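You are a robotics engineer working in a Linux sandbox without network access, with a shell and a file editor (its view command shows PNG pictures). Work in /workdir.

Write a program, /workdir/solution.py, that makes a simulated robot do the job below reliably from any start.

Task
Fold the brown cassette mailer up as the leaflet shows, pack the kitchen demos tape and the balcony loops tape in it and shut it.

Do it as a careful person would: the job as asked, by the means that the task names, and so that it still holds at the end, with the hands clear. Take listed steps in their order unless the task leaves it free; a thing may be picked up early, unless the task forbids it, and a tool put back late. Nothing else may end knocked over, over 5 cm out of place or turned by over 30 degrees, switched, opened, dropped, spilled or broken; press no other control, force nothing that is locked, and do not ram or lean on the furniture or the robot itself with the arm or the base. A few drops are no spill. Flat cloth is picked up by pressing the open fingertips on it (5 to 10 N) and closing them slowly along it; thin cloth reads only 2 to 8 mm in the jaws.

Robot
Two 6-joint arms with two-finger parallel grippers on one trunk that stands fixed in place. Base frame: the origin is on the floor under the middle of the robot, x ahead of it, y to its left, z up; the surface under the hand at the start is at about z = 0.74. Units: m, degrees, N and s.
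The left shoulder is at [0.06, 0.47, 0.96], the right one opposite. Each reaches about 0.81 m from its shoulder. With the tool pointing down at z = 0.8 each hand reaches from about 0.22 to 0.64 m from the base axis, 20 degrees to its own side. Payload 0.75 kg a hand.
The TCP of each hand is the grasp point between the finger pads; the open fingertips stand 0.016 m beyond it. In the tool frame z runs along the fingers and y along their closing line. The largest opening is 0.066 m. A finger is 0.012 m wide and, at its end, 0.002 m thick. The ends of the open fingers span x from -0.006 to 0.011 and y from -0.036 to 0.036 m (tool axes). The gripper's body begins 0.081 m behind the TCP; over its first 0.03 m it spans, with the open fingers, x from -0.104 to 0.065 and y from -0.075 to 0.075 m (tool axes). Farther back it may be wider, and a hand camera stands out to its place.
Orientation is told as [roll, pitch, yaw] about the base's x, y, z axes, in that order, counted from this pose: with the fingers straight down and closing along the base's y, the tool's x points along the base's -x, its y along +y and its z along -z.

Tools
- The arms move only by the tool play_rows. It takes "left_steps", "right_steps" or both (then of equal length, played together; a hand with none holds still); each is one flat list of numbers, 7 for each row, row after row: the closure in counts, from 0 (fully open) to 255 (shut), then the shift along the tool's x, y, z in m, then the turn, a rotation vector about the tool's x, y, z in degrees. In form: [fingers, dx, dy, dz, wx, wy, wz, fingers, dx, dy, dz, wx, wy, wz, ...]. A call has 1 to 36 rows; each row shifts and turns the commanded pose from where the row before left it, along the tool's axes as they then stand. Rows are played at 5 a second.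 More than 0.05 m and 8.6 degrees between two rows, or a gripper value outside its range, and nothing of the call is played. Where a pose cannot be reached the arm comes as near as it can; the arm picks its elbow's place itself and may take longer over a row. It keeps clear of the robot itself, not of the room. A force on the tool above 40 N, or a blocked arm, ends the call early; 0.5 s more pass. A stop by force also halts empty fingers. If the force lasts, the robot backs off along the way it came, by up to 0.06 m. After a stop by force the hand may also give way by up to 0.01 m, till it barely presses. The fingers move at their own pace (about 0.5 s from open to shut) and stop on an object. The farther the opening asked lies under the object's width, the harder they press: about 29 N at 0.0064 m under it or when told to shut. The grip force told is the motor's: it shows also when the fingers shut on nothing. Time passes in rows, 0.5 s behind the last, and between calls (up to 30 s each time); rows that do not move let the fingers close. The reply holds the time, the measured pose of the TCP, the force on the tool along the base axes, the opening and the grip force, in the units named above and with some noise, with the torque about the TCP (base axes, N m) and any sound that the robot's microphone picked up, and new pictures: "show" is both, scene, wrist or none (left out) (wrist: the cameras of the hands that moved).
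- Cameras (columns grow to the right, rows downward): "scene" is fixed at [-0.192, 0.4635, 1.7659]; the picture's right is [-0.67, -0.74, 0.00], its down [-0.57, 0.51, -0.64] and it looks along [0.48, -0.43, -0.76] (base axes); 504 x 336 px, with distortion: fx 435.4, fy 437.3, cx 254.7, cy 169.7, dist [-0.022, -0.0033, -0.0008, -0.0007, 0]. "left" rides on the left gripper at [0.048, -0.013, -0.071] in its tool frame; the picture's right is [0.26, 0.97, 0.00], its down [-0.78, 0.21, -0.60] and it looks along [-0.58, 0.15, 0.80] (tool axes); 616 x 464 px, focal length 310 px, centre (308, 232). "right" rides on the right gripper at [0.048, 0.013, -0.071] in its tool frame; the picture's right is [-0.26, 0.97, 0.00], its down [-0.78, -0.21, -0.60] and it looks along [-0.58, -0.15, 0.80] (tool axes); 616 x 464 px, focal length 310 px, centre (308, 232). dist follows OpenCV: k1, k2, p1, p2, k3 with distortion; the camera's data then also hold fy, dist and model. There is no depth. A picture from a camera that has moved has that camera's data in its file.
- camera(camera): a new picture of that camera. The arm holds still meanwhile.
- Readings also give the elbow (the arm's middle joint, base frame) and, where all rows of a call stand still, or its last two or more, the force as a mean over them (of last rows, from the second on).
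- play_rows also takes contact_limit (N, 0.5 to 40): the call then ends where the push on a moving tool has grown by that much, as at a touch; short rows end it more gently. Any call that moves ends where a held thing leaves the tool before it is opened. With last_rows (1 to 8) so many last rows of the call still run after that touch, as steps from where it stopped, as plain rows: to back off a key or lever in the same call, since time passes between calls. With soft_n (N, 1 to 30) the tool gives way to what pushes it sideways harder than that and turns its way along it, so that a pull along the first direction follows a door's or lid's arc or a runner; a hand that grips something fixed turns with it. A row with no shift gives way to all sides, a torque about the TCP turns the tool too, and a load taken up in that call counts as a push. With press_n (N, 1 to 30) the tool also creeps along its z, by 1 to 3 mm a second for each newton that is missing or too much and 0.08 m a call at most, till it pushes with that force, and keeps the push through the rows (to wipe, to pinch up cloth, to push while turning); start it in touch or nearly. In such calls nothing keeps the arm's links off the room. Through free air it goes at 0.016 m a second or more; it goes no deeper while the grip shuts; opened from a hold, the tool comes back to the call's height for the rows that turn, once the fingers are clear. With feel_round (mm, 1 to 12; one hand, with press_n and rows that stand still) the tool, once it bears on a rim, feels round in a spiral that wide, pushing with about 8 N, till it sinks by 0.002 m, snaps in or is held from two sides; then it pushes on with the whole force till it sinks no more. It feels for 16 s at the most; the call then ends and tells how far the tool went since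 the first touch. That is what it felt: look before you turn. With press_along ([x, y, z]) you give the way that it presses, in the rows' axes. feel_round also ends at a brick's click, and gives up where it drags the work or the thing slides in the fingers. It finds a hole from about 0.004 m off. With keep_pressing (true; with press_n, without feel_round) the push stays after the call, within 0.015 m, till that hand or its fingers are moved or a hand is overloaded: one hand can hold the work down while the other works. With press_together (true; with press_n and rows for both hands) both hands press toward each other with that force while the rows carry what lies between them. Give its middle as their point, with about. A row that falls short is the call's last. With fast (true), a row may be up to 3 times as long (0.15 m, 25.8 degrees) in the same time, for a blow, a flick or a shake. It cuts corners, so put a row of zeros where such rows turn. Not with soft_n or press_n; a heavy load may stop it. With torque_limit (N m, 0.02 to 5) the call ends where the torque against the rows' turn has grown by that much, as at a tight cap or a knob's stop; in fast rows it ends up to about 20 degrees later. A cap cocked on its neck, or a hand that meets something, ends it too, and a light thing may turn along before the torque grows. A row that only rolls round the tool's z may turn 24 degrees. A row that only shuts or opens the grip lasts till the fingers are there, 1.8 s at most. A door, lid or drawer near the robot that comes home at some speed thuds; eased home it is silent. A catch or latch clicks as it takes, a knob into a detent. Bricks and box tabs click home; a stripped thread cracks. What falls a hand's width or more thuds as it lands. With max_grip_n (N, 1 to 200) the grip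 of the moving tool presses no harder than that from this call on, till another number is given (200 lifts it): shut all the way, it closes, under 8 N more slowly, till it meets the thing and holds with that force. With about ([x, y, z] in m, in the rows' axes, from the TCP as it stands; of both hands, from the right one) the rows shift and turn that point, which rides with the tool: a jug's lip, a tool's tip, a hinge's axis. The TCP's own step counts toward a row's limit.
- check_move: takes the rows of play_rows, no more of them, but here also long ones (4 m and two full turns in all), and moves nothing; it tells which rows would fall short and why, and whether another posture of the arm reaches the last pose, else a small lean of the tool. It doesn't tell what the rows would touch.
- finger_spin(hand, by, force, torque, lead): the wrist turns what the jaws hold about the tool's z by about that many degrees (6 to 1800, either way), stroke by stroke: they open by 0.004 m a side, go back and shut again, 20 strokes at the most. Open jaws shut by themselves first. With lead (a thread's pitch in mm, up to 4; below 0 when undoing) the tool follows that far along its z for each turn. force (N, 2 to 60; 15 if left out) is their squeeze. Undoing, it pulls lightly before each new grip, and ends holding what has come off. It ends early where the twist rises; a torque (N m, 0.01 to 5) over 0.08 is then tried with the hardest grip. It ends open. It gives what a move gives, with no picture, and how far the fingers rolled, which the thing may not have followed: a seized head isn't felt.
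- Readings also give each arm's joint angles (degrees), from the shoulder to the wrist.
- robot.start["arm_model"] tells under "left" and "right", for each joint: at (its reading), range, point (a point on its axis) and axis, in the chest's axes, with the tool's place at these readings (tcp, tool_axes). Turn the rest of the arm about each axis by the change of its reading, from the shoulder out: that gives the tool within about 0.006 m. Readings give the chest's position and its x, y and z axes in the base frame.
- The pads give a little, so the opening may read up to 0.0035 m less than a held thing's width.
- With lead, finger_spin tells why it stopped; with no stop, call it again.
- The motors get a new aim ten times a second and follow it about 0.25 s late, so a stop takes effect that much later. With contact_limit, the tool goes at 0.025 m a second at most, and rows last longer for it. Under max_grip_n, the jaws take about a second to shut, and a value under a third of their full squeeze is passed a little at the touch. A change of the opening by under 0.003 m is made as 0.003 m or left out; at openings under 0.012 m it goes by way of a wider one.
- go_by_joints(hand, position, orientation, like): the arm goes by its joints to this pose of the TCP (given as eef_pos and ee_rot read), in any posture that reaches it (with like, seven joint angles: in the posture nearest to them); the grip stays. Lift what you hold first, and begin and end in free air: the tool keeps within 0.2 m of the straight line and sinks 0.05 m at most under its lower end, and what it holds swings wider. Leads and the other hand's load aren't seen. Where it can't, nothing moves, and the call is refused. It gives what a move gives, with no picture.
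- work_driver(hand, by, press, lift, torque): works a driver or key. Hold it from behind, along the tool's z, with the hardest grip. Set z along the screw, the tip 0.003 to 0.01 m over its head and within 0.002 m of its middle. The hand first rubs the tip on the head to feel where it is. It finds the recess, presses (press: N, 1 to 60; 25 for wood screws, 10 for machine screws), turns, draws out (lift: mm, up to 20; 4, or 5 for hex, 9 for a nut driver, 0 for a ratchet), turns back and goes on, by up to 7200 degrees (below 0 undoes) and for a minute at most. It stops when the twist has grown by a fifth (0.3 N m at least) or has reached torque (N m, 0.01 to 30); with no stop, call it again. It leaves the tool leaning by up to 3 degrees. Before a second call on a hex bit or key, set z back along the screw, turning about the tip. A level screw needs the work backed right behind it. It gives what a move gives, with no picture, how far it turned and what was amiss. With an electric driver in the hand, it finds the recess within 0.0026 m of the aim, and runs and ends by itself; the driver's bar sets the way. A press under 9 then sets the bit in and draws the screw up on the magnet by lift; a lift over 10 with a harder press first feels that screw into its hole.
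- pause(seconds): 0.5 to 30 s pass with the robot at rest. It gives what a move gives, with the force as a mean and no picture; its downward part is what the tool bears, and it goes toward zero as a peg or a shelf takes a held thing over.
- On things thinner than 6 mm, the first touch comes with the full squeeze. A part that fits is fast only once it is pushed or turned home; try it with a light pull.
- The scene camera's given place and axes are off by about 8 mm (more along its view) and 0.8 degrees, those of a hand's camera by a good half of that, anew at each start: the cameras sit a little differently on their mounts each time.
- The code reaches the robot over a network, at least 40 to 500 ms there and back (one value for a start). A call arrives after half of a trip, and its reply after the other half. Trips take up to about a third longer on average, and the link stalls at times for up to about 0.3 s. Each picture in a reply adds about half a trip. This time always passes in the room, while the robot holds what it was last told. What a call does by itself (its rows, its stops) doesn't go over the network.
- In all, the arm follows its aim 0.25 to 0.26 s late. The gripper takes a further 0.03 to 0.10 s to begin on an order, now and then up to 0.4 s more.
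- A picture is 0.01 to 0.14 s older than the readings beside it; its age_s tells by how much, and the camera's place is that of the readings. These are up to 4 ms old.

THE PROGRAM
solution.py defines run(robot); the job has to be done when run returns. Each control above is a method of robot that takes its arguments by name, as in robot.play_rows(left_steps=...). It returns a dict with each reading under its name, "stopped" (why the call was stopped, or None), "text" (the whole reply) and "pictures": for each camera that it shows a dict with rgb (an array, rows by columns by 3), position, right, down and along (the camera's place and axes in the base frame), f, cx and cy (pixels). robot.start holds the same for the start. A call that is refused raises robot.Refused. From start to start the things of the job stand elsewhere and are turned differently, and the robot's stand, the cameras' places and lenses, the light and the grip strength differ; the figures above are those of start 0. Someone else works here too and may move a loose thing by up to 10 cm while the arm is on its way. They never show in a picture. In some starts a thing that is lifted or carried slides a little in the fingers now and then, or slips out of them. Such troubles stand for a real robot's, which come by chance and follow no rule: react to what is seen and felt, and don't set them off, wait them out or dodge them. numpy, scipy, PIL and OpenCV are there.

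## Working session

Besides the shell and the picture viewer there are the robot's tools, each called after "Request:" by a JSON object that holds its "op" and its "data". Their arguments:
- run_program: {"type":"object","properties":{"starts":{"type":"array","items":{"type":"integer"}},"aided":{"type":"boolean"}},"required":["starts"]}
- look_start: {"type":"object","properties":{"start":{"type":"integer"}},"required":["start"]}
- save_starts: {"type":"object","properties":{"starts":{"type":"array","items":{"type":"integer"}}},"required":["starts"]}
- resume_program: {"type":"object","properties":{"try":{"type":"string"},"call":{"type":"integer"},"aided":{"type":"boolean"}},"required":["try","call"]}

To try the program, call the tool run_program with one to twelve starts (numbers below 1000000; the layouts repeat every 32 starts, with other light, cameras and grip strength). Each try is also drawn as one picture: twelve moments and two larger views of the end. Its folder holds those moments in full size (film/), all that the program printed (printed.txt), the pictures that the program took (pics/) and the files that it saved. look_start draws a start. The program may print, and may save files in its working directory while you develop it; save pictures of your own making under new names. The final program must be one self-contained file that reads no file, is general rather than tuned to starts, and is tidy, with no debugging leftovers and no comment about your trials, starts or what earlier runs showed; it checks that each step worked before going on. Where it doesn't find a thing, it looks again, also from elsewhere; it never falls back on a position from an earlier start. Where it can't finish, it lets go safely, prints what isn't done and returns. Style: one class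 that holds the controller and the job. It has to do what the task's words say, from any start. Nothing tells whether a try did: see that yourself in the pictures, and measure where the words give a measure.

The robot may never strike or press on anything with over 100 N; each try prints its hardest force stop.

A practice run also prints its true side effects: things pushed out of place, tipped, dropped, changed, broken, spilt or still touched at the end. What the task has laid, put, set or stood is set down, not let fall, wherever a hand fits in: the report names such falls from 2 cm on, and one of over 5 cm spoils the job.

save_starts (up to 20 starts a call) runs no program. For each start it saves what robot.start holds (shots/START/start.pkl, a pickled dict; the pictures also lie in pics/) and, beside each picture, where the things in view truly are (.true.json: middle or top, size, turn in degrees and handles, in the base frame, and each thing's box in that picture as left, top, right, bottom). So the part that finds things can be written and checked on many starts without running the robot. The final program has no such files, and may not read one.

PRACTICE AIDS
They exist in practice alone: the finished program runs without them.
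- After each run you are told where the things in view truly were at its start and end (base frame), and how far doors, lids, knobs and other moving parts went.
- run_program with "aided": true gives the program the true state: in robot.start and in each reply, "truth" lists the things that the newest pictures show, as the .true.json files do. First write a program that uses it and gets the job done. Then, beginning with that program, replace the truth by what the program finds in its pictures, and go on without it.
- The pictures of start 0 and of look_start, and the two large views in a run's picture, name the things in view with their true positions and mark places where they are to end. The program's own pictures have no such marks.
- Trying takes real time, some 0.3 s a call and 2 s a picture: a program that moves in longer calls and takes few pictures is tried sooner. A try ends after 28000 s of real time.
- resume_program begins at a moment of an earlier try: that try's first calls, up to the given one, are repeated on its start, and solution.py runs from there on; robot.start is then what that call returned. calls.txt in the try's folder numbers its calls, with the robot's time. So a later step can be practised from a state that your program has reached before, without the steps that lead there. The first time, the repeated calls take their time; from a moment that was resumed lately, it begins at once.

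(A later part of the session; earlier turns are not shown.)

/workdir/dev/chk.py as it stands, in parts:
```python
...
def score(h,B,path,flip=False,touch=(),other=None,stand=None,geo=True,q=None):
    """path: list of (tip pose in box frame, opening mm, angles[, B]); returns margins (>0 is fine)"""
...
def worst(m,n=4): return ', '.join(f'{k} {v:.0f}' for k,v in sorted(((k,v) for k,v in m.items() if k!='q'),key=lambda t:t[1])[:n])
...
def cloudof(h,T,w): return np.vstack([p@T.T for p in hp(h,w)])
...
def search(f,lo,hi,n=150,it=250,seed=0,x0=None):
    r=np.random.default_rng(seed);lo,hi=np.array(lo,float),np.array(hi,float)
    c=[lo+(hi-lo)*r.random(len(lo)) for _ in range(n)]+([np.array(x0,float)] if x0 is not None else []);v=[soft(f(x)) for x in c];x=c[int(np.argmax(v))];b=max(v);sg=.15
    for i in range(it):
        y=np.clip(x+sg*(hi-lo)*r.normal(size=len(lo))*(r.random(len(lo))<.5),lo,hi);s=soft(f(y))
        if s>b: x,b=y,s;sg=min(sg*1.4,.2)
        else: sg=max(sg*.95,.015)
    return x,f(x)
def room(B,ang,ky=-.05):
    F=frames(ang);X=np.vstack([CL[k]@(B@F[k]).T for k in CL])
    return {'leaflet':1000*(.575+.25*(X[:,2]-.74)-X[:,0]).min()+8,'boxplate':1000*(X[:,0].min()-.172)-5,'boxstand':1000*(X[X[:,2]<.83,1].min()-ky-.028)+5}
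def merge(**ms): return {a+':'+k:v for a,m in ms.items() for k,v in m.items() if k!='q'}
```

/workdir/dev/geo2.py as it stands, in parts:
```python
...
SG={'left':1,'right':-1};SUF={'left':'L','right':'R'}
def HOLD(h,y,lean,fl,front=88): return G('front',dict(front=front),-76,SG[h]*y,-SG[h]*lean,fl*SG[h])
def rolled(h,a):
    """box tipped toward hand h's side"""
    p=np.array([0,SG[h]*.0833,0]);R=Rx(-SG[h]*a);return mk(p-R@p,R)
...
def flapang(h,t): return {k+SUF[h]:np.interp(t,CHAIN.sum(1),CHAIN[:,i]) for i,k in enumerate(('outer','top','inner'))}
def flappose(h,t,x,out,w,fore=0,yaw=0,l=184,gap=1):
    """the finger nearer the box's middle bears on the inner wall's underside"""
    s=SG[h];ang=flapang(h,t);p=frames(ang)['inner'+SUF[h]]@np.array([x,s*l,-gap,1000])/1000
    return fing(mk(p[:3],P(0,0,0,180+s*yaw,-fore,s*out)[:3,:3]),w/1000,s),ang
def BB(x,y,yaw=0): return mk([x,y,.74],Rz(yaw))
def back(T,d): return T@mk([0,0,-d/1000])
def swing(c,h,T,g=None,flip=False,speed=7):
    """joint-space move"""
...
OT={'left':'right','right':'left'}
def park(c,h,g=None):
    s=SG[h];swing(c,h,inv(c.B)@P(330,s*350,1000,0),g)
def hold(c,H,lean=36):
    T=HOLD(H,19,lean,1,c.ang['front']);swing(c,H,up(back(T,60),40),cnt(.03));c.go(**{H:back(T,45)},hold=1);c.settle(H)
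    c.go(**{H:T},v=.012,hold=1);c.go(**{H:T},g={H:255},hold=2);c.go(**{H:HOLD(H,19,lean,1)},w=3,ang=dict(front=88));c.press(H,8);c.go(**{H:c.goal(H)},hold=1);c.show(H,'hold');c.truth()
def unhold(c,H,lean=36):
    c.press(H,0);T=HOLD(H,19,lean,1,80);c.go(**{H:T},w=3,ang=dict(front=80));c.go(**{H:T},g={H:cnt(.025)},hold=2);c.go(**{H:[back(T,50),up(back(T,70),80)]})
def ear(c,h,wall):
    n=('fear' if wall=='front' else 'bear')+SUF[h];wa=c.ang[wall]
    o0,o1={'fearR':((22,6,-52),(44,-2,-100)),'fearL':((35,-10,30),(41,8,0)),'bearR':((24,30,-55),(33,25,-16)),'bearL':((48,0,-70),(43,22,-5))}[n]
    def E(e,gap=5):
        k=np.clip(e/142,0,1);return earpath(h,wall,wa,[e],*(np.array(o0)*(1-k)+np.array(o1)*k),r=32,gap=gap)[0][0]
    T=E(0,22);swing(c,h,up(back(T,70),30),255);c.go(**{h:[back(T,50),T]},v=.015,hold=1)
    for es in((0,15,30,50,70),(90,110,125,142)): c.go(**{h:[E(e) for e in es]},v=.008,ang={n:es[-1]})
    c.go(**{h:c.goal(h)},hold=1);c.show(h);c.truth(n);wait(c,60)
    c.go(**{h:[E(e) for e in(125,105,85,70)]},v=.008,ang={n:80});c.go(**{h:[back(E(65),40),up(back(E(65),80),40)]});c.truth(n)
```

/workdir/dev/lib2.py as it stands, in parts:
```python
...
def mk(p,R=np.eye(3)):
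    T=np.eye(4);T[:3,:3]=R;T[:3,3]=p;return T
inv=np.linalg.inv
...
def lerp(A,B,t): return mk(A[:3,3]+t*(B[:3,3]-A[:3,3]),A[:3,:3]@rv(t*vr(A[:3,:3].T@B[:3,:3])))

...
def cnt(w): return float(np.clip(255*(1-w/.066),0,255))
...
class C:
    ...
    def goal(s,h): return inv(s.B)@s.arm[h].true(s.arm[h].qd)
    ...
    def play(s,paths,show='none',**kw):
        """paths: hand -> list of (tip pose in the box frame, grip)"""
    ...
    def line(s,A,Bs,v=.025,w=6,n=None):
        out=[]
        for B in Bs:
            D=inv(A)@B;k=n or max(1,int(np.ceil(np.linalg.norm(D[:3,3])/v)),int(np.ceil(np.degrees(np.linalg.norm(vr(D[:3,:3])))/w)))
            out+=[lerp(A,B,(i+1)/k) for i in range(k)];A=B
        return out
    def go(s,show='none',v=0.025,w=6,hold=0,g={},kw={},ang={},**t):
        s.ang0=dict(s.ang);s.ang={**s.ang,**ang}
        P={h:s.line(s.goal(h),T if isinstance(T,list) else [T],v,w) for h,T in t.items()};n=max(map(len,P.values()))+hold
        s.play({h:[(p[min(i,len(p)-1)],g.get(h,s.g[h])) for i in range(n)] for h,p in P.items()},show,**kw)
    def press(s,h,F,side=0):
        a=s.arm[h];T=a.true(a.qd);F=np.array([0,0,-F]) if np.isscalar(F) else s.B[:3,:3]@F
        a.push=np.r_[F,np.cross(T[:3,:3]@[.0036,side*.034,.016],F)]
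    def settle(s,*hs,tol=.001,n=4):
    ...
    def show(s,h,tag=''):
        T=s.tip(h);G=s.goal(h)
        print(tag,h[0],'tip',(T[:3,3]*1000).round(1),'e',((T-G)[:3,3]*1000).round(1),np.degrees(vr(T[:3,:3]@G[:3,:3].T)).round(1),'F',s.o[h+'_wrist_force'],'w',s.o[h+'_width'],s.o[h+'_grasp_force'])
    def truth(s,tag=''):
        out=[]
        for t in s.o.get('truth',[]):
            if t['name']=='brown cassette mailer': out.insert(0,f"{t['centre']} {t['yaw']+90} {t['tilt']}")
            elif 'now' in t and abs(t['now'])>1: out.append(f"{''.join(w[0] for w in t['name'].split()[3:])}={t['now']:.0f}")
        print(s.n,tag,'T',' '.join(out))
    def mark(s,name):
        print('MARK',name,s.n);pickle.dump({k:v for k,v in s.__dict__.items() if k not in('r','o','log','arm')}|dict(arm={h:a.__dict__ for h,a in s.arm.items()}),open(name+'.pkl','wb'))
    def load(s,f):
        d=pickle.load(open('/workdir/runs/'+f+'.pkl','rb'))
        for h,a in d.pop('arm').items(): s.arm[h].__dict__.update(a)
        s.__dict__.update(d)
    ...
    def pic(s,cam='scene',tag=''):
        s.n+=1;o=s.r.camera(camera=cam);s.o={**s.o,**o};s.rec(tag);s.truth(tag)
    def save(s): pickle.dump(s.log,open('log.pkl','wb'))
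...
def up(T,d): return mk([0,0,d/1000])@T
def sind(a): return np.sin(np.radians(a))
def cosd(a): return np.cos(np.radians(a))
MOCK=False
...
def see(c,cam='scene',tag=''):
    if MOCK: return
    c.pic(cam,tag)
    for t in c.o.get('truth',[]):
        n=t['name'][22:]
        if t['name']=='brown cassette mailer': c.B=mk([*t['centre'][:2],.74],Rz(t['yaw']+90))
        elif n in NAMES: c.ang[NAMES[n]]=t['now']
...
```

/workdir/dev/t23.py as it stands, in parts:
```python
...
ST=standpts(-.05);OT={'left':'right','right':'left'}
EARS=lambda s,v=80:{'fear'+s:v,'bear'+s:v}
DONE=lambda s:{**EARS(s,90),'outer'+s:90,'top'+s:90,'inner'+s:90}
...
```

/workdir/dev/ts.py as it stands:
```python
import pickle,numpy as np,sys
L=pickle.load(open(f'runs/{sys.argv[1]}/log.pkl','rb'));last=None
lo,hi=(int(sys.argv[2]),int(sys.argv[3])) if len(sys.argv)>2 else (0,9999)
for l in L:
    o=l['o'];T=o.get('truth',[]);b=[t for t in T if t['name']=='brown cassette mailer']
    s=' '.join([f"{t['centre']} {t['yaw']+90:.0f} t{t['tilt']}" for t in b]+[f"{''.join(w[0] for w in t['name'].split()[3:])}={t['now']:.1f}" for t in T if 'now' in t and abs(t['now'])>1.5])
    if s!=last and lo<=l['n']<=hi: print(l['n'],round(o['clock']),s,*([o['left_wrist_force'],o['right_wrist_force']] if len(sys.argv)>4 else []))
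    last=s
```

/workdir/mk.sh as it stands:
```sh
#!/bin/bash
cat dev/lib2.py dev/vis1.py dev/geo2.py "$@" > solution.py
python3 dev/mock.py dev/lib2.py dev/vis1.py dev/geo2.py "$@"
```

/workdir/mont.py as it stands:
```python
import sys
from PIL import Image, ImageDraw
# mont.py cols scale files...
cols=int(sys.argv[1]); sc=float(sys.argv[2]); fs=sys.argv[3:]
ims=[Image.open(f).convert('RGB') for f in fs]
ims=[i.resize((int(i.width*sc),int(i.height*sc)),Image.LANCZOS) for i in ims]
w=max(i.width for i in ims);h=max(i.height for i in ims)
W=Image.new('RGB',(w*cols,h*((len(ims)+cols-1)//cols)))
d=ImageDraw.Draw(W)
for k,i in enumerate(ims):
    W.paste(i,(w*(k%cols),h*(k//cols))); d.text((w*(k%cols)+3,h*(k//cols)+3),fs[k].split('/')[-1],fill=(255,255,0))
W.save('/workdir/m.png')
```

Request:
{"op": "resume_program", "data": {"try": "031_start2", "call": 101, "aided": true}}

```text
start 2: the program ran to its end; ended at 651 s after 58 calls; force stops 0; side effects: tape mailer front is still touched; picture: runs/032_start2/film.png
truly, at the start (base frame, m): brown cassette mailer middle [0.336, 0.035, 0.741], turned -94.0 degrees; kitchen demos tape middle [0.395, -0.265, 0.784], turned -97.0 degrees; brown cassette mailer inside top [0.34, 0.035, 0.743], turned -94.0 degrees; balcony loops tape middle [0.386, -0.344, 0.784], turned -97.0 degrees; tape stand middle [0.39, -0.304, 0.753], turned -97.0 degrees; brown cassette mailer front wall middle [0.255, 0.041, 0.741], turned to 0.0 degrees (shut 90.0, open 0.0); brown cassette mailer right inner wall middle [0.324, -0.141, 0.741], turned to 0.0 degrees (shut 90.0, open 0.0); brown cassette mailer right front ear middle [0.249, -0.062, 0.741], turned to -0.0 degrees (shut 90.0, open 0.0); brown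 cassette mailer right wall top middle [0.326, -0.109, 0.741], turned to 0.0 degrees (shut 90.0, open 0.0); brown cassette mailer right outer wall middle [0.328, -0.077, 0.741], turned to -0.0 degrees (shut 90.0, open 0.0); brown cassette mailer back wall middle [0.417, 0.03, 0.741], turned to -0.0 degrees (shut 90.0, open 0.0); brown cassette mailer left front ear middle [0.263, 0.144, 0.741], turned to -0.0 degrees (shut 90.0, open 0.0); brown cassette mailer right back ear middle [0.409, -0.073, 0.741], turned to 0.0 degrees (shut 90.0, open 0.0); brown cassette mailer left outer wall middle [0.344, 0.148, 0.741], turned to -0.0 degrees (shut 90.0, open 0.0); brown cassette mailer left wall top middle [0.346, 0.18, 0.741], turned to 0.0 degrees (shut 90.0, open 0.0); brown cassette mailer left back ear middle [0.423, 0.133, 0.741], turned to 0.0 degrees (shut 90.0, open 0.0)
truly, at the end (base frame, m): brown cassette mailer middle [0.348, 0.195, 0.741], turned -93.0 degrees; kitchen demos tape middle [0.395, -0.265, 0.784], turned -97.0 degrees; brown cassette mailer inside top [0.352, 0.195, 0.743], turned -93.0 degrees; balcony loops tape middle [0.386, -0.344, 0.784], turned -97.0 degrees; brown cassette mailer front wall middle [0.294, 0.198, 0.77], turned to 87.7 degrees (shut 90.0, open 0.0); brown cassette mailer left front ear middle [0.321, 0.28, 0.77], turned to 83.0 degrees (shut 90.0, open 0.0); brown cassette mailer left outer wall middle [0.353, 0.308, 0.742], turned to 0.4 degrees (shut 90.0, open 0.0); brown cassette mailer left back ear middle [0.394, 0.279, 0.775], turned to 75.0 degrees (shut 90.0, open 0.0); brown cassette mailer right front ear middle [0.313, 0.114, 0.77], turned to 83.3 degrees (shut 90.0, open 0.0); brown cassette mailer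 back wall middle [0.411, 0.192, 0.769], turned to 68.0 degrees (shut 90.0, open 0.0); brown cassette mailer right lid wing middle [0.437, 0.098, 0.843], turned to 0.0 degrees (shut 90.0, open 0.0); brown cassette mailer left wall top middle [0.355, 0.34, 0.742], turned to -0.1 degrees (shut 90.0, open 0.0); brown cassette mailer right back ear middle [0.386, 0.109, 0.775], turned to 77.2 degrees (shut 90.0, open 0.0); brown cassette mailer right wall top middle [0.341, 0.051, 0.742], turned to 0.0 degrees (shut 90.0, open 0.0); brown cassette mailer right outer wall middle [0.342, 0.083, 0.742], turned to 0.0 degrees (shut 90.0, open 0.0); brown cassette mailer right inner wall middle [0.339, 0.019, 0.742], turned to -0.0 degrees (shut 90.0, open 0.0)
truly, parts that move: brown cassette mailer front wall turns from 90 (shut) to 0 (open) degrees: 0 at the start, 0 to 87.8 on the way, 87.7 at the end; brown cassette mailer right inner wall turns from 90 (shut) to 0 (open) degrees: 0 at the start, 0 to 0 on the way, -0 at the end; brown cassette mailer right front ear turns from 90 (shut) to 0 (open) degrees: -0 at the start, -0 to 139.6 on the way, 83.3 at the end; brown cassette mailer right wall top turns from 90 (shut) to 0 (open) degrees: 0 at the start, 0 to 0 on the way, 0 at the end; brown cassette mailer right outer wall turns from 90 (shut) to 0 (open) degrees: -0 at the start, -0.1 to 0.7 on the way, 0 at the end; brown cassette mailer back wall turns from 90 (shut) to 0 (open) degrees: -0 at the start, -0 to 136.8 on the way, 68 at the end; brown cassette mailer left front ear turns from 90 (shut) to 0 (open) degrees: -0 at the start, -19.5 to 139.5 on the way, 83 at the end; brown cassette mailer right back ear turns from 90 (shut) to 0 (open) degrees: 0 at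 the start, -7.5 to 129.9 on the way, 77.2 at the end
hold r tip [-53.7 -19.   25.6] e [-0.3  0.   0.6] [-0.1 -0.1  0.4] F [-1.6, -4.1, 5.9] w 0.0018 33.1
109  T [0.346, 0.191, 0.741] -5.0 0 bw=75 lfe=3 rbe=-1 lbe=-2
 l tip [-25.4  57.1  34.2] e [ 0.3  2.3 -0.2] [ 0.6  0.1 -0.1] F [5.0, -0.6, -4.7] w 0.0 25.6
114 fearL T [0.346, 0.192, 0.741] -5.0 0 lfe=138 lbe=-2 bw=75 rbe=-1
118 fearL T [0.346, 0.192, 0.741] -5.0 0 lfe=83 bw=75 lbe=-2
 l tip [30.7 56.6 37.2] e [-3.1  1.8 -2.5] [0.2 0.6 0.1] F [0.4, 1.1, 1.8] w 0.0 25.9
123 bearL T [0.346, 0.192, 0.741] -5.0 0 lbe=129 lfe=83 bw=68
127 bearL T [0.346, 0.192, 0.741] -5.0 0 lfe=83 bw=68 lbe=75
128  T [0.346, 0.192, 0.741] -5.0 0 fw=88 lfe=83 bw=68 lbe=75
132  T [0.346, 0.193, 0.741] -5.0 0 lbe=75 lfe=83 fw=78
hold l tip [-53.5  19.4  24. ] e [-0.2  0.4 -1. ] [ 0.1 -0.1 -0.2] F [-0.2, -1.9, 4.2] w 0.0018 33.1
140  T [0.346, 0.193, 0.741] -5.0 0 fw=88 lfe=83 lbe=75 bw=68
 r tip [-23.2 -53.7  35.4] e [2.5 1.1 0.9] [-0.  -0.2 -0.2] F [-3.1, -6.9, 2.1] w 0.0 26.1
145 fearR T [0.346, 0.194, 0.741] -4.0 0 rfe=138 fw=88 lfe=83 bw=68 lbe=75
149 fearR T [0.346, 0.193, 0.741] -4.0 0 fw=88 lfe=83 lbe=75 rfe=83 bw=68
 r tip [ 35.2 -54.7  39.7] e [1.3 0.2 0.1] [ 0.   0.1 -0.4] F [-2.7, -8.9, 2.0] w 0.0 26.0
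154 bearR T [0.348, 0.197, 0.741] -2.0 0 rbe=125 fw=88 lfe=83 rfe=83 bw=68 lbe=75
158 bearR T [0.348, 0.195, 0.741] -3.0 0 fw=88 lfe=83 lbe=75 rfe=83 bw=68 rbe=77
159  T [0.348, 0.195, 0.741] -3.0 0 fw=88 lfe=83 lbe=75 rfe=83 bw=68 rbe=77
MARK a 159
```

```bash
cd /workdir; cat >> dev/geo2.py <<'E'
def track(c,v=.008,w=4,hold=0,ang={},kw={},**keys):
    """keys: hand -> list of (pose, opening mm); played together"""
    c.ang0=dict(c.ang);c.ang={**c.ang,**ang};out={h:[] for h in keys};cur={h:(c.goal(h),66*(1-c.g[h]/255)) for h in keys}
    for step in zip(*keys.values()):
        n=max(len(c.line(cur[h][0],[T],v,w)) for h,(T,_) in zip(keys,step))
        for h,(T,o) in zip(keys,step):
            A,o0=cur[h];out[h]+=[(lerp(A,T,(i+1)/n),cnt((o0+(o-o0)*(i+1)/n)/1000)) for i in range(n)];cur[h]=(T,o)
    c.play({h:p+p[-1:]*hold for h,p in out.items()},**kw)
def flap(c,h,B1,lean=36):
    H=OT[h];roll,fx,o0,o1,f0,f1,y0,y1={'right':(25,-12,44,19,5,2,10,-5),'left':(14,-8,35,21,-18,5,40,-5)}[h];TH=HOLD(H,19,lean,1);sf=SUF[h]
    def W(t,w,gap=1,l=184):
        k=np.interp(t,[10,65,138,207],[0,.3,.7,1]);out=np.interp(t,[10,65,138,207,240,270],[o0,o1,o1/2,8,3,0])
        return flappose(h,t,fx,out,w,f0+k*(f1-f0),y0+k*(y1-y0),l,gap)[0]
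    park(c,h,255);c.press(H,0);B0=c.B;c.go(**{H:[rolled(H,a)@TH for a in np.linspace(0,roll,4)[1:]]},w=3)
    c.go(**{H:[up(rolled(H,roll)@TH,2),inv(B0)@B1@up(rolled(H,roll)@TH,2),inv(B0)@B1@rolled(H,roll)@TH]},v=.01,w=3);c.B=B1;c.truth('rolled')
    T=rolled(H,roll)@W(0,0,14);A=mk([0,SG[h]*.04,.012])@T
    if MOCK: c.B=B1@rolled(H,roll);X=inv(rolled(H,roll))
    else: X=np.eye(4)
    swing(c,h,X@up(A,60));c.go(**{h:[X@A,X@T]},v=.015,hold=1);c.B=B1;c.pic(h)
    c.press(H,10);ks=np.linspace(0,1,6)
    track(c,**{H:[(rolled(H,roll*(1-k))@TH,0) for k in ks],h:[(rolled(H,roll*(1-k))@W(65*k,0),0) for k in ks]},ang=flapang(h,65));c.truth('65');c.show(H);c.show(h)
    for seq in(((90,0),(115,25),(138,50)),((160,56),(180,56)),((207,56),(218,42),(228,34)),((250,22),(262,14),(270,10))):
        track(c,**{h:[(W(t,w),w) for t,w in seq]},v=.005,hold=1,ang=flapang(h,seq[-1][0]));c.show(h);c.pic();c.truth()
    c.go(**{h:c.goal(h)},g={h:255},hold=4);c.show(h);c.truth('squeezed');c.mark('s'+sf)
    c.go(**{h:c.goal(h)},g={h:cnt(.022)},hold=3);c.truth('open');c.pic(h)
E
cat > dev/e18.py <<'E'
def run(robot):
    c=C(robot);c.load('032_start2/a')
    try:
        flap(c,'right',BB(.335,.11,-13));c.go(right=back(c.goal('right'),90));c.pic('right');c.pic();c.mark('a')
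    finally: c.save()
E
./mk.sh dev/e18.py
```

```text
 line [113, 4] 9 rows: l joint5 -2@8
 line [114, 4] 10 rows: l joint5 -2@0, l cam-front -17@7, l finger-front -2@9, l cam-fearL -15@6
 line [118, 4] 9 rows: r finger-innerR -1@7
 line [122, 4] 17 rows: l d405-other -4@15, r finger-innerR -1@1, r rail-other -4@15
 line [122, 4] 7 rows: l d405-other -13@5, r rail-other -14@5
 line [122, 4] 8 rows: l d405-other -13@0, r rail-other -13@0
 line [122, 4] 5 rows: r finger-fearR -1@2
 line [123, 4] 5 rows: r finger-fearR -2@0, r finger-outerR -1@0, r finger-topR -1@0, r finger-innerR -1@0
 line [4] 4 rows: l d405-other -18@1, r rail-other -17@1
```

```bash
cd /workdir; python3 - <<'E'
s=open('dev/geo2.py').read()
s=s.replace("[10,65,138,207,240,270],[o0,o1,o1/2,8,3,0]","[10,65,138,180,207,240,270],[o0,o1,19,17,10,3,0]")
s=s.replace("""c.go(**{H:[rolled(H,a)@TH for a in np.linspace(0,roll,4)[1:]]},w=3)
    c.go(**{H:[up(rolled(H,roll)@TH,2),inv(B0)@B1@up(rolled(H,roll)@TH,2),inv(B0)@B1@rolled(H,roll)@TH]},v=.01,w=3);c.B=B1;c.truth('rolled')""","""D=inv(B0)@B1;Y=mk([0,0,0],D[:3,:3])
    c.go(**{H:[lerp(np.eye(4),Y,k)@rolled(H,roll*k)@TH for k in(.25,.5,.75,1)]+[Y@up(rolled(H,roll)@TH,2),D@up(rolled(H,roll)@TH,2),D@rolled(H,roll)@TH]},v=.01,w=3);c.B=B1;c.truth('rolled')""")
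open('dev/geo2.py','w').write(s)
E
cat > dev/e18.py <<'E'
def run(robot):
    c=C(robot);c.load('032_start2/a')
    try:
        park(c,'right');unhold(c,'left');see(c);c.ang['front']=78;hold(c,'left',43);c.mark('h')
        flap(c,'right',BB(.335,.11,-15),43);c.go(right=back(c.goal('right'),55));c.pic('right');c.pic();c.mark('a')
    finally: c.save()
E
./mk.sh dev/e18.py
```

```text
 line [87, 4] 4 rows: l joint5 -3@2
 line [88, 4] 5 rows: l joint5 -13@3
 line [88, 4] 3 rows: l joint5 -13@0
 line [88, 4] 4 rows: l joint5 -6@0
 line [114, 5] 23 rows: l joint5 -0@11, l cam-front -11@22, l finger-front -5@8, l cam-fearL -17@19, l finger-fearL -2@10
 line [118, 5] 9 rows: r finger-innerR -1@7
 line [120, 5] 12 rows: l finger-fearL -0@0
 line [122, 5] 18 rows: r finger-innerR -2@1
 line [122, 5] 5 rows: r finger-fearR -1@2
 line [123, 5] 5 rows: r finger-fearR -2@0, r finger-outerR -1@0, r finger-topR -1@0, r finger-innerR -1@0
 line [5] 3 rows: l d405-other -2@2, r rail-other -3@2
```

```bash
cd /workdir; sed -i "s/park(c,'right');unhold/park(c,'right');c.press('left',0);carry(c,'left',BB(.345,.195,-14),2);unhold/" dev/e18.py; ./mk.sh dev/e18.py
```

```text
 line [88, 4] 5 rows: l joint5 -7@3
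 line [88, 4] 3 rows: l joint5 -7@0
 line [88, 4] 4 rows: l joint5 -1@0
 line [114, 5] 23 rows: l joint5 -1@11, l cam-front -17@21, l finger-front -3@17, l cam-fearL -14@19, l finger-fearL -0@11
 line [118, 5] 9 rows: r finger-innerR -1@7
 line [120, 5] 12 rows: l finger-fearL -0@1
 line [122, 5] 18 rows: r finger-innerR -2@1
 line [122, 5] 5 rows: r finger-fearR -1@2
 line [123, 5] 5 rows: r finger-fearR -2@0, r finger-outerR -1@0, r finger-topR -1@0, r finger-innerR -1@0
 line [5] 3 rows: l d405-other -2@2, r rail-other -3@2
```

```bash
cd /workdir; cat > dev/t25.py <<'E'
exec(open('/workdir/dev/t23.py').read().split("if __name__")[0])
def side(p,h,fl,base,roll):
    x,y,yaw,gy,lean,fx,o0,o1,o2,f0,f1,y0,y1=p;H=OT[h];B=BB(x,y,yaw);ang=dict(front=88,back=75,**base);T=HOLD(H,gy,lean,fl);Rl=rolled(H,roll);T0=HOLD(H,gy,lean,fl,78);a0={**ang,'front':78}
    sub={'outer'+SUF[H]:max(roll,base.get('outer'+SUF[H],0))};Q=BB(.345,.195,-6) if h=='right' else BB(.335,.11,-13)
    hold=score(H,B,[(back(T0,50),30,a0,Q),(T0,30,a0,Q),(T,3,ang),(T,3,{**ang,**sub},B@Rl)],False,('front',),stand=ST)
    fp=[]
    for t,w in((10,0),(35,0),(65,0),(138,50),(180,56),(207,56),(228,34),(270,10)):
        k=np.interp(t,[10,65,138,207],[0,.3,.7,1]);out=np.interp(t,[10,65,138,180,207,240,270],[o0,o1,o2,o2,10,3,0])
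        Tw,a=flappose(h,t,fx,out,w,f0+k*(f1-f0),y0+k*(y1-y0));fp.append((Tw,w,{**ang,**a,**EARS(SUF[h],90)})+((B@rolled(H,roll*{10:.85,35:.46}.get(t,0)),)))
    fp.append((back(Tw,50),20,fp[-1][2]))
    tch=tuple(k+SUF[h] for k in('outer','top','inner','fear','bear'))
    w0=score(h,B,fp[:1],False,tch,other=cloudof(H,B@Rl@T,3),stand=ST)
    w=score(h,B,fp[1:],False,tch,other=cloudof(H,B@T,3),stand=ST,q=w0.get('q'))
    return merge(h=hold,w0=w0,w=w,r=room(B@Rl,{**ang,**sub},-.05 if h=='left' else -.2))
if __name__=='__main__':
  h=sys.argv[1];base,roll,fl={'right':({**EARS('L'),**EARS('R')},25,-1),'left':({**DONE('R'),**EARS('L')},14,1)}[h]
  for seed in(0,1):
    x,m=search(lambda p:side(p,h,fl,base,roll),[.33,.09,-20,0,20,-22,25,10,8,-25,-5,-50,-6],[.39,.17,20,40,45,5,55,40,25,20,15,50,6],20,380,seed,[.335,.11,-13,25,30,-8,44,19,17,5,2,10,0] if h=='right' else [.347,.143,8,18,39,-6,35,21,17,-18,5,40,-5])
    print(h,x.round(3).tolist(),worst(m,7),flush=True)
E
time (python3 dev/t25.py left >/tmp/a & python3 dev/t25.py right; wait; cat /tmp/a)
```

```text
right [0.338, 0.134, 1.528, 31.735, 27.591, -10.443, 51.676, 11.954, 8.597, 2.754, 9.575, 43.455, -4.055] h:finger-fearL 2, w:other 3, h:sing 7, w:joint1 7, w:stand 9, w:stretch 10, h:table 12
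right [0.338, 0.128, -9.454, 30.7, 27.9, 2.718, 45.908, 22.275, 15.568, -12.95, 8.532, 41.508, -4.259] h:finger-fearL 2, w:other 4, w:stand 5, w:joint1 6, h:sing 8, w:stretch 9, h:table 11
left [0.39, 0.154, -1.726, 30.982, 37.403, -12.565, 37.031, 29.397, 16.45, -11.012, 2.188, 50.0, 3.715] h:plate -17, w:other -9, h:finger-topR -2, h:sing -1, w:joint5 8, h:joint1 11, h:cam-outerR 18
left [0.332, 0.13, 15.478, 0.0, 29.823, 5.0, 38.038, 23.494, 10.373, -25.0, -5.0, 38.248, -2.716] h:plate -9, w:other -2, w:cam-wingL 2, h:cam-outerR 7, h:cam-front 8, h:cam-fearR 10, h:joint1 12
real	0m53.464s
user	1m42.198s
sys	0m0.149s
```

```bash
cd /workdir; sed -i "s/if h=='right' else BB(.335,.11,-13)/if h=='right' else B/" dev/t25.py; cat > dev/t26.py <<'E'
exec(open('/workdir/dev/t25.py').read().split("if __name__==")[0]+open('/workdir/dev/t25.py').read().split("if __name__==")[0][:0]) if 0 else None
src=open('/workdir/dev/t25.py').read();exec(src[:src.rindex("if __name__")])
fl=int(sys.argv[1]);h='left';base={**DONE('R'),**EARS('L')}
for seed in(0,1):
    x,m=search(lambda p:side(p,h,fl,base,10),[.33,.1,-20,0,20,-22,25,10,8,-25,-5,-50,-6],[.39,.2,25,40,50,5,55,40,25,20,15,50,6],20,380,seed,[.35,.143,8,15,42,-6,35,21,17,-18,5,40,-5] if fl==1 else [.34,.17,8,25,28,-6,35,21,15,-18,5,40,-3])
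    print(fl,x.round(3).tolist(),worst(m,7),flush=True)
E
time (python3 dev/t26.py 1 >/tmp/a & python3 dev/t26.py -1; wait; cat /tmp/a)
```

```text
-1 [0.358, 0.173, -1.089, 5.277, 32.994, 4.611, 45.445, 30.177, 14.778, -24.032, -4.871, 48.911, 6.0] h:joint1 4, w:other 5, w:cam-wingL 5, h:stand 8, h:finger-topR 10, w:joint5 11, h:stretch 11
-1 [0.34, 0.195, 6.561, 17.259, 33.582, 0.158, 36.532, 22.552, 12.628, -23.859, -0.372, 50.0, -6.0] h:finger-topR 1, w:other 3, h:joint1 4, h:stand 8, w:joint5 10, h:stretch 10, h:plate 11
1 [0.37, 0.133, 3.726, 20.156, 30.096, 4.983, 37.305, 25.08, 17.087, -9.065, -4.804, 50.0, 6.0] w:cam-wingL 5, w:other 6, h:joint1 12, h:finger-topR 13, h:sing 14, h:cam-outerR 16, h:cam-front 18
1 [0.343, 0.143, 17.281, 20.282, 32.826, 4.923, 30.87, 17.168, 8.98, -15.391, -4.399, 44.125, 6.0] w:cam-wingL 6, w:other 6, h:finger-topR 10, h:joint1 12, h:cam-outerR 14, h:sing 16, h:cam-front 16
real	0m48.040s
user	1m34.792s
sys	0m0.099s
```

```bash
cd /workdir; python3 - <<'E'
s=open('dev/geo2.py').read()
i=s.index('def hold(');j=s.index('def ear(')
s=s[:i]+'''def hold(c,H,gy,lean,fl):
    c.grip=(gy,lean,fl);T=HOLD(H,*c.grip,c.ang['front']);swing(c,H,up(back(T,60),40),cnt(.03));c.go(**{H:back(T,45)},hold=1);c.settle(H)
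    c.go(**{H:T},v=.012,hold=1);c.go(**{H:T},g={H:255},hold=2);c.go(**{H:HOLD(H,*c.grip)},w=3,ang=dict(front=88));c.press(H,8);c.go(**{H:c.goal(H)},hold=1);c.show(H,'hold');c.truth()
def unhold(c,H,a=80):
    c.press(H,0);T=HOLD(H,*c.grip,a);c.go(**{H:T},w=3,ang=dict(front=a));c.go(**{H:T},g={H:cnt(.025)},hold=2);c.go(**{H:[back(T,50),up(back(T,70),80)]})
'''+s[j:]
s=s.replace("def flap(c,h,B1,lean=36):","def flap(c,h,B1):").replace("roll,fx,o0,o1,f0,f1,y0,y1={'right':(25,-12,44,19,5,2,10,-5),'left':(14,-8,35,21,-18,5,40,-5)}[h];TH=HOLD(H,19,lean,1)","roll,fx,o0,o1,o2,f0,f1,y0,y1={'right':(25,-6,48,18,13,-3,7,40,-2),'left':(11,3,36,21,13,-12,-3,47,3)}[h];TH=HOLD(H,*c.grip)").replace("[o0,o1,19,17,10,3,0]","[o0,o1,o2,o2,10,3,0]")
open('dev/geo2.py','w').write(s)
E
cat > dev/e18.py <<'E'
def run(robot):
    c=C(robot);c.load('032_start2/a');c.grip=(19,36,1)
    try:
        park(c,'right');unhold(c,'left');see(c);c.ang['front']=78;hold(c,'left',27,29,-1);c.mark('h')
        if MOCK: ear(c,'right','front');ear(c,'right','back')
        flap(c,'right',BB(.338,.125,-5));c.go(right=back(c.goal('right'),55));c.pic('right');c.pic();c.mark('a')
    finally: c.save()
E
./mk.sh dev/e18.py
```

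```text
 line [114, 6] 21 rows: l finger-fearL -1@11
 line [118, 6] 9 rows: r finger-innerR -2@7
 line [120, 6] 12 rows: l finger-fearL -1@1, r finger-innerR -0@11
 line [122, 6] 18 rows: r finger-innerR -2@1
 line [122, 6] 5 rows: r finger-fearR -0@2
 line [123, 6] 5 rows: r finger-fearR -2@0, r finger-outerR -0@0, r finger-topR -0@0, r finger-innerR -0@0
```

Request:
{"op": "resume_program", "data": {"try": "032_start2", "call": 159, "aided": true}}

```text
start 2: the program ran to its end; ended at 708 s after 31 calls; force stops 0; side effects: tape mailer front is still touched; tape mailer right inner is still touched; picture: runs/033_start2/film.png
truly, at the start (base frame, m): brown cassette mailer middle [0.336, 0.035, 0.741], turned -94.0 degrees; kitchen demos tape middle [0.395, -0.265, 0.784], turned -97.0 degrees; brown cassette mailer inside top [0.34, 0.035, 0.743], turned -94.0 degrees; balcony loops tape middle [0.386, -0.344, 0.784], turned -97.0 degrees; tape stand middle [0.39, -0.304, 0.753], turned -97.0 degrees; brown cassette mailer front wall middle [0.255, 0.041, 0.741], turned to 0.0 degrees (shut 90.0, open 0.0); brown cassette mailer right inner wall middle [0.324, -0.141, 0.741], turned to 0.0 degrees (shut 90.0, open 0.0); brown cassette mailer right front ear middle [0.249, -0.062, 0.741], turned to -0.0 degrees (shut 90.0, open 0.0); brown cassette mailer right wall top middle [0.326, -0.109, 0.741], turned to 0.0 degrees (shut 90.0, open 0.0); brown cassette mailer right outer wall middle [0.328, -0.077, 0.741], turned to -0.0 degrees (shut 90.0, open 0.0); brown cassette mailer back wall middle [0.417, 0.03, 0.741], turned to -0.0 degrees (shut 90.0, open 0.0); brown cassette mailer left front ear middle [0.263, 0.144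, 0.741], turned to -0.0 degrees (shut 90.0, open 0.0); brown cassette mailer right back ear middle [0.409, -0.073, 0.741], turned to 0.0 degrees (shut 90.0, open 0.0); brown cassette mailer left outer wall middle [0.344, 0.148, 0.741], turned to -0.0 degrees (shut 90.0, open 0.0); brown cassette mailer left wall top middle [0.346, 0.18, 0.741], turned to 0.0 degrees (shut 90.0, open 0.0); brown cassette mailer left back ear middle [0.423, 0.133, 0.741], turned to 0.0 degrees (shut 90.0, open 0.0)
truly, at the end (base frame, m): brown cassette mailer middle [0.339, 0.13, 0.741], turned -94.0 degrees; kitchen demos tape middle [0.395, -0.265, 0.784], turned -97.0 degrees; balcony loops tape middle [0.386, -0.344, 0.784], turned -97.0 degrees; brown cassette mailer right inner wall middle [0.334, 0.058, 0.815], turned to 13.8 degrees (shut 90.0, open 0.0); brown cassette mailer right wall top middle [0.333, 0.031, 0.799], turned to 65.6 degrees (shut 90.0, open 0.0); brown cassette mailer front wall middle [0.286, 0.134, 0.77], turned to 88.0 degrees (shut 90.0, open 0.0); brown cassette mailer left front ear middle [0.314, 0.216, 0.77], turned to 79.8 degrees (shut 90.0, open 0.0); brown cassette mailer right outer wall middle [0.333, 0.038, 0.769], turned to 71.3 degrees (shut 90.0, open 0.0); brown cassette mailer right back ear middle [0.376, 0.044, 0.776], turned to 80.6 degrees (shut 90.0, open 0.0); brown cassette mailer left outer wall middle [0.346, 0.242, 0.747], turned to 10.2 degrees (shut 90.0, open 0.0); brown cassette mailer left back ear middle [0.387, 0.213, 0.776], turned to 74.8 degrees (shut 90.0, open 0.0); brown cassette mailer right lid wing middle [0.428, 0.031, 0.842], turned to 0.0 degrees (shut 90.0, open 0.0); brown cassette mailer left wall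 top middle [0.348, 0.274, 0.752], turned to 1.2 degrees (shut 90.0, open 0.0); brown cassette mailer back wall middle [0.403, 0.126, 0.768], turned to 66.8 degrees (shut 90.0, open 0.0); brown cassette mailer lid middle [0.434, 0.124, 0.842], turned to -0.1 degrees (shut 90.0, open 0.0); brown cassette mailer left inner wall middle [0.35, 0.305, 0.759], turned to 1.2 degrees (shut 90.0, open 0.0)
truly, parts that move: brown cassette mailer front wall turns from 90 (shut) to 0 (open) degrees: 0 at the start, 0 to 89 on the way, 88 at the end; brown cassette mailer right inner wall turns from 90 (shut) to 0 (open) degrees: 0 at the start, 0 to 21.9 on the way, 13.8 at the end; brown cassette mailer right front ear turns from 90 (shut) to 0 (open) degrees: -0 at the start, -0 to 139.6 on the way, 86.9 at the end; brown cassette mailer right wall top turns from 90 (shut) to 0 (open) degrees: 0 at the start, 0 to 81.3 on the way, 65.6 at the end; brown cassette mailer right outer wall turns from 90 (shut) to 0 (open) degrees: -0 at the start, -0.1 to 91.1 on the way, 71.3 at the end; brown cassette mailer back wall turns from 90 (shut) to 0 (open) degrees: -0 at the start, -0 to 89.6 on the way, 66.8 at the end; brown cassette mailer left front ear turns from 90 (shut) to 0 (open) degrees: -0 at the start, -0 to 139.5 on the way, 79.8 at the end; brown cassette mailer right back ear turns from 90 (shut) to 0 (open) degrees: 0 at the start, -7.5 to 129.9 on the way, 80.6 at the end
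5.0 0 fw=88 lfe=83 lbe=75 bw=69 rfe=83 rbe=77
MARK h 170
172 rolled T [0.338, 0.134, 0.778] -5.0 25 fw=88 lfe=83 low=24 lbe=75 lwt=2 bw=69 rfe=83 liw=1 rbe=77
175  T [0.341, 0.139, 0.77] -4.0 19 riw=14 fw=88 lfe=83 rwt=14 low=18 lbe=75 lwt=1 bw=69 rfe=83 rbe=77 liw=1
176 65 T [0.337, 0.132, 0.742] -4.0 0 fw=89 riw=22 lfe=80 rwt=33 low=10 row=23 rfe=83 lbe=75 rbe=77 lwt=1 bw=69 liw=1
 l tip [-54.9  31.7  24.2] e [-1.6  4.7 -0.8] [-0.2  0.9  0.6] F [-3.2, 8.9, 15.2] w 0.0018 32.9
 r tip [  -3.7 -146.3   80.9] e [2.7 0.1 1.5] [ 0.2  0.1 -0.4] F [-4.3, -5.8, 2.7] w 0.0 25.7
 r tip [ -7.3 -79.7  87.6] e [3.3 0.2 2.3] [ 0.2 -0.1 -0.3] F [-2.5, -9.0, 1.1] w 0.0502 0.1
178  T [0.338, 0.131, 0.741] -4.0 0 riw=20 fw=88 rwt=56 lfe=80 row=67 rbe=79 low=10 lbe=75 lwt=1 bw=69 liw=1
178  T [0.338, 0.131, 0.741] -4.0 0 riw=20 fw=88 rwt=56 lfe=80 row=67 rbe=79 low=10 lbe=75 lwt=1 bw=69 liw=1
 r tip [ -5.6 -68.1  65.9] e [1.5 2.2 6.2] [ 0.7 -0.  -0. ] F [-3.9, -8.8, 5.0] w 0.0543 0.6
180  T [0.338, 0.13, 0.741] -4.0 0 riw=17 rwt=81 fw=88 lfe=80 row=69 rbe=80 low=10 lbe=75 bw=69 lwt=1 liw=1
180  T [0.338, 0.13, 0.741] -4.0 0 riw=17 rwt=81 fw=88 lfe=80 row=69 rbe=80 low=10 lbe=75 bw=69 lwt=1 liw=1
 r tip [ -7.4 -55.6  64.4] e [-2.1 13.1 29.5] [ 2.9 -1.   0.3] F [-8.0, -8.2, 18.5] w 0.0338 0.0
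182  T [0.338, 0.13, 0.741] -4.0 0 riw=6 rwt=78 fw=88 lfe=80 row=90 rbe=110 low=10 lbe=75 bw=68 lwt=1 liw=1
182  T [0.338, 0.13, 0.741] -4.0 0 riw=6 rwt=78 fw=88 lfe=80 row=90 rbe=110 low=10 lbe=75 bw=68 lwt=1 liw=1
 r tip [ -4.6 -62.4  62.6] e [ 1.2 17.5 39. ] [ 4.2 -1.4  0.3] F [-2.4, 0.2, 25.5] w 0.0117 8.1
184  T [0.339, 0.131, 0.741] -3.0 0 rwt=76 riw=11 fw=88 row=91 lfe=80 rbe=112 low=10 lbe=75 bw=68 lwt=1 liw=1
184  T [0.339, 0.131, 0.741] -3.0 0 rwt=76 riw=11 fw=88 row=91 lfe=80 rbe=112 low=10 lbe=75 bw=68 lwt=1 liw=1
 r tip [ -4.  -62.5  62.9] e [ 1.8 17.4 39.3] [ 4.1 -1.6  0.3] F [-2.6, -1.4, 21.8] w 0.0 26.0
185 squeezed T [0.339, 0.131, 0.741] -3.0 0 rwt=76 riw=14 fw=88 row=89 lfe=80 rbe=110 low=10 lbe=75 bw=68 lwt=1 liw=1
MARK sR 185
186 open T [0.339, 0.131, 0.741] -3.0 0 riw=20 rwt=76 fw=88 lfe=80 row=81 rbe=91 low=10 lbe=75 bw=67 lwt=1 liw=1
187  T [0.339, 0.131, 0.741] -3.0 0 riw=20 rwt=76 fw=88 lfe=80 row=81 rbe=91 low=10 lbe=75 bw=66 lwt=1 liw=1
189  T [0.339, 0.13, 0.741] -4.0 0 riw=14 rwt=66 fw=88 lfe=80 row=71 rbe=80 low=10 lbe=75 lwt=1 bw=67 liw=1
190  T [0.339, 0.13, 0.741] -4.0 0 riw=14 rwt=66 fw=88 lfe=80 row=71 rbe=81 low=10 lbe=75 lwt=1 bw=67 liw=1
MARK a 190
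```

```bash
cd /workdir; ls runs/033_start2/pics | tail -20 | grep png; python3 mont.py 2 1 $(ls runs/033_start2/pics/*right.png | tail -3) $(ls runs/033_start2/pics/*scene.png | tail -4 | head -1); python3 dev/ts.py 033_start2 172 190
```

```text
202_right.png
207_scene.png
218_right.png
222_scene.png
224_scene.png
226_scene.png
228_scene.png
231_right.png
233_right.png
234_scene.png
172 680 [0.338, 0.134, 0.778] -5 t25 fw=87.7 lfe=83.0 low=24.0 lbe=74.9 bw=68.8 rfe=83.2 rbe=77.1
173 685 [0.339, 0.134, 0.777] -5 t25 fw=87.7 lfe=82.9 low=24.0 lbe=74.9 bw=68.8 rfe=83.2 rbe=77.1
174 687 [0.341, 0.139, 0.77] -4 t19 riw=13.4 fw=88.0 lfe=82.9 rwt=13.5 low=18.4 lbe=74.9 bw=68.8 rfe=83.2 rbe=77.1
175 687 [0.341, 0.139, 0.77] -4 t19 riw=13.5 fw=88.0 lfe=82.9 rwt=13.6 low=18.4 lbe=74.9 bw=68.8 rfe=83.2 rbe=77.1
176 691 [0.337, 0.132, 0.742] -4 t0 fw=89.0 riw=21.9 lfe=79.8 rwt=33.4 low=10.3 row=23.3 rfe=83.3 lbe=74.9 rbe=77.1 bw=68.8
177 695 [0.338, 0.131, 0.742] -4 t0 riw=20.3 fw=88.2 rwt=56.3 lfe=79.8 row=66.7 rfe=86.9 rbe=79.0 low=10.3 lbe=74.9 bw=68.8
178 695 [0.338, 0.131, 0.741] -4 t0 riw=20.3 fw=88.2 rwt=56.3 lfe=79.8 row=66.8 rbe=79.1 low=10.3 lbe=74.9 bw=68.8
179 697 [0.338, 0.13, 0.741] -4 t0 riw=17.1 rwt=81.3 fw=88.1 lfe=79.8 row=68.6 rbe=80.0 low=10.3 lbe=74.9 bw=68.8
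180 697 [0.338, 0.13, 0.741] -4 t0 riw=16.8 rwt=81.3 fw=88.1 lfe=79.8 row=68.9 rbe=80.1 low=10.3 lbe=74.9 bw=68.8
181 700 [0.338, 0.13, 0.741] -4 t0 riw=6.5 rwt=78.0 fw=88.1 lfe=79.8 row=89.6 rbe=109.7 low=10.3 lbe=74.9 bw=68.4
183 702 [0.339, 0.131, 0.741] -3 t0 rwt=76.0 riw=10.8 fw=87.8 row=91.1 lfe=79.8 rbe=112.4 low=10.2 lbe=74.9 bw=68.3
184 702 [0.339, 0.131, 0.741] -3 t0 rwt=76.1 riw=10.6 fw=87.9 row=91.1 lfe=79.8 rbe=112.4 low=10.2 lbe=74.9 bw=68.3
185 704 [0.339, 0.131, 0.741] -3 t0 rwt=75.9 riw=14.3 fw=88.0 row=89.3 lfe=79.8 rbe=109.7 low=10.2 lbe=74.8 bw=67.8
186 706 [0.339, 0.131, 0.741] -3 t0 riw=19.7 rwt=76.4 fw=88.0 lfe=79.8 row=80.7 rbe=90.6 low=10.2 lbe=74.8 bw=66.6
187 706 [0.339, 0.131, 0.741] -3 t0 riw=19.7 rwt=76.4 fw=88.0 lfe=79.8 row=80.7 rbe=90.6 low=10.2 lbe=74.8 bw=66.5
188 708 [0.339, 0.13, 0.741] -4 t0 riw=14.0 rwt=66.9 fw=88.0 lfe=79.8 row=70.9 rbe=80.4 low=10.2 lbe=74.8 bw=66.8
189 708 [0.339, 0.13, 0.741] -4 t0 riw=13.9 rwt=66.3 fw=88.0 lfe=79.8 row=71.0 rbe=80.5 low=10.2 lbe=74.8 bw=66.8
190 708 [0.339, 0.13, 0.741] -4 t0 riw=13.8 rwt=65.9 fw=88.0 lfe=79.8 row=71.2 rbe=80.6 low=10.2 lbe=74.8 bw=66.8
```

View /workdir/m.png

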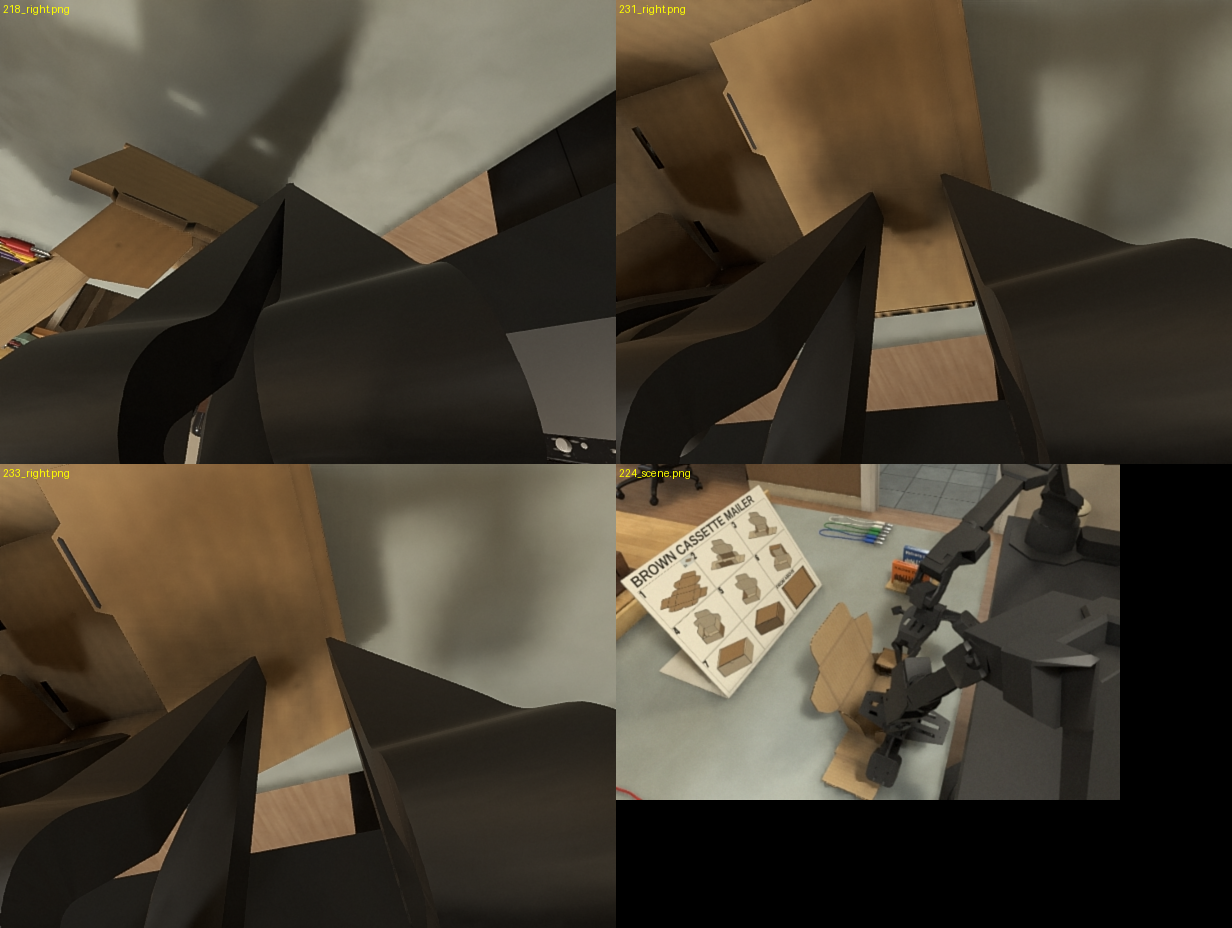

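```bash
cd /workdir; python3 - <<'E'
s=open('dev/geo2.py').read()
i=s.index('def flap(')
s=s[:i]+'''CHAIN=np.array([[0,0,0],[30,7,6],[55,11,9],[78,18,13],[90,32,16],[90,68,22],[90,85,32],[90,90,48],[90,90,70],[90,90,90]])
FL={'right':(25,-6,48,25,13,-3,7,40,-2),'left':(18,3,42,25,13,-12,-3,47,3)}
def flapW(h,t,w,tilt=0,extra=0,par=None):
    roll,fx,o0,o1,o2,f0,f1,y0,y1=par or FL[h]
    k=np.interp(t,[0,75,138,207],[0,.3,.7,1]);out=np.interp(t,[0,75,138,180,207,240,270],[o0,o1,o2,o2,10,3,0])+tilt
    d=np.clip(112-out-t,0,90);l=203-np.interp(t,[80,138],[26,14])*cosd(d);gap=1+26*sind(d)+3*min(1,d/10)+extra
    return flappose(h,t,fx,out,w,f0+k*(f1-f0),y0+k*(y1-y0),l,gap)[0]
def flap(c,h,B1):
    H=OT[h];roll=FL[h][0];TH=HOLD(H,*c.grip);sf=SUF[h];W=lambda *a,**k:flapW(h,*a,**k)
    park(c,h,255);c.press(H,0);B0=c.B;D=inv(B0)@B1;Y=mk([0,0,0],D[:3,:3])
    c.go(**{H:[lerp(np.eye(4),Y,k)@rolled(H,roll*k)@TH for k in(.25,.5,.75,1)]+[Y@up(rolled(H,roll)@TH,2),D@up(rolled(H,roll)@TH,2),D@rolled(H,roll)@TH]},v=.01,w=3);c.B=B1;c.truth('rolled')
    T=rolled(H,roll)@W(0,0,roll,6);A=mk([0,SG[h]*.04,.018])@T
    if MOCK: c.B=B1@rolled(H,roll);X=inv(rolled(H,roll))
    else: X=np.eye(4)
    swing(c,h,X@up(A,60));c.go(**{h:[X@A,X@T]},v=.015,hold=1);c.B=B1;c.truth('under')
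    c.press(H,10);ks=np.linspace(0,1,7)
    track(c,**{H:[(rolled(H,roll*(1-k))@TH,0) for k in ks],h:[(rolled(H,roll*(1-k))@W(75*k,0,roll*(1-k)),0) for k in ks]},ang=flapang(h,75));c.truth('75');c.show(H);c.show(h)
    for seq in(((95,0),(115,20),(138,50)),((160,60),(180,62)),((195,62),(207,58)),((218,46),(228,38)),((250,24),(262,15),(270,10))):
        track(c,**{h:[(W(t,w),w) for t,w in seq]},v=.005,hold=1,ang=flapang(h,seq[-1][0]));c.show(h);c.pic()
    c.go(**{h:c.goal(h)},g={h:255},hold=4);c.show(h);c.truth('squeezed');c.mark('s'+sf)
    c.go(**{h:c.goal(h)},g={h:cnt(.022)},hold=3);c.pic(h)
'''
open('dev/geo2.py','w').write(s)
E
cat > dev/e18.py <<'E'
def run(robot):
    c=C(robot);c.load('033_start2/h')
    try:
        flap(c,'right',BB(.338,.125,-5));c.go(right=back(c.goal('right'),55));c.pic('right');c.pic();c.mark('a')
    finally: c.save()
E
./mk.sh dev/e18.py
```

```text
 line [118, 4] 21 rows: l finger-fearL -1@11
 line [122, 4] 8 rows: r joint5 -1@4
 line [124, 4] 13 rows: l finger-fearL -1@0, r finger-innerR -0@10
 line [126, 4] 4 rows: r rail-other -0@2
 line [127, 4] 5 rows: r finger-fearR -2@0, r finger-outerR -0@0, r finger-topR -1@0, r finger-innerR -1@0
```

```bash
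cd /workdir; sed -i "s/'right':(25,-6,48,25,13,-3,7,40,-2)/'right':(25,-6,48,25,13,-3,7,28,-2)/" dev/geo2.py; ./mk.sh dev/e18.py
```

```text
 line [118, 4] 21 rows: l finger-fearL -1@11
 line [122, 4] 8 rows: r joint5 -13@4
 line [124, 4] 13 rows: r joint5 -11@0, l finger-fearL -1@0, r finger-innerR -0@10
 line [126, 4] 4 rows: r rail-other -0@2
 line [127, 4] 5 rows: r finger-fearR -2@0, r finger-outerR -0@0, r finger-topR -1@0, r finger-innerR -1@0
```

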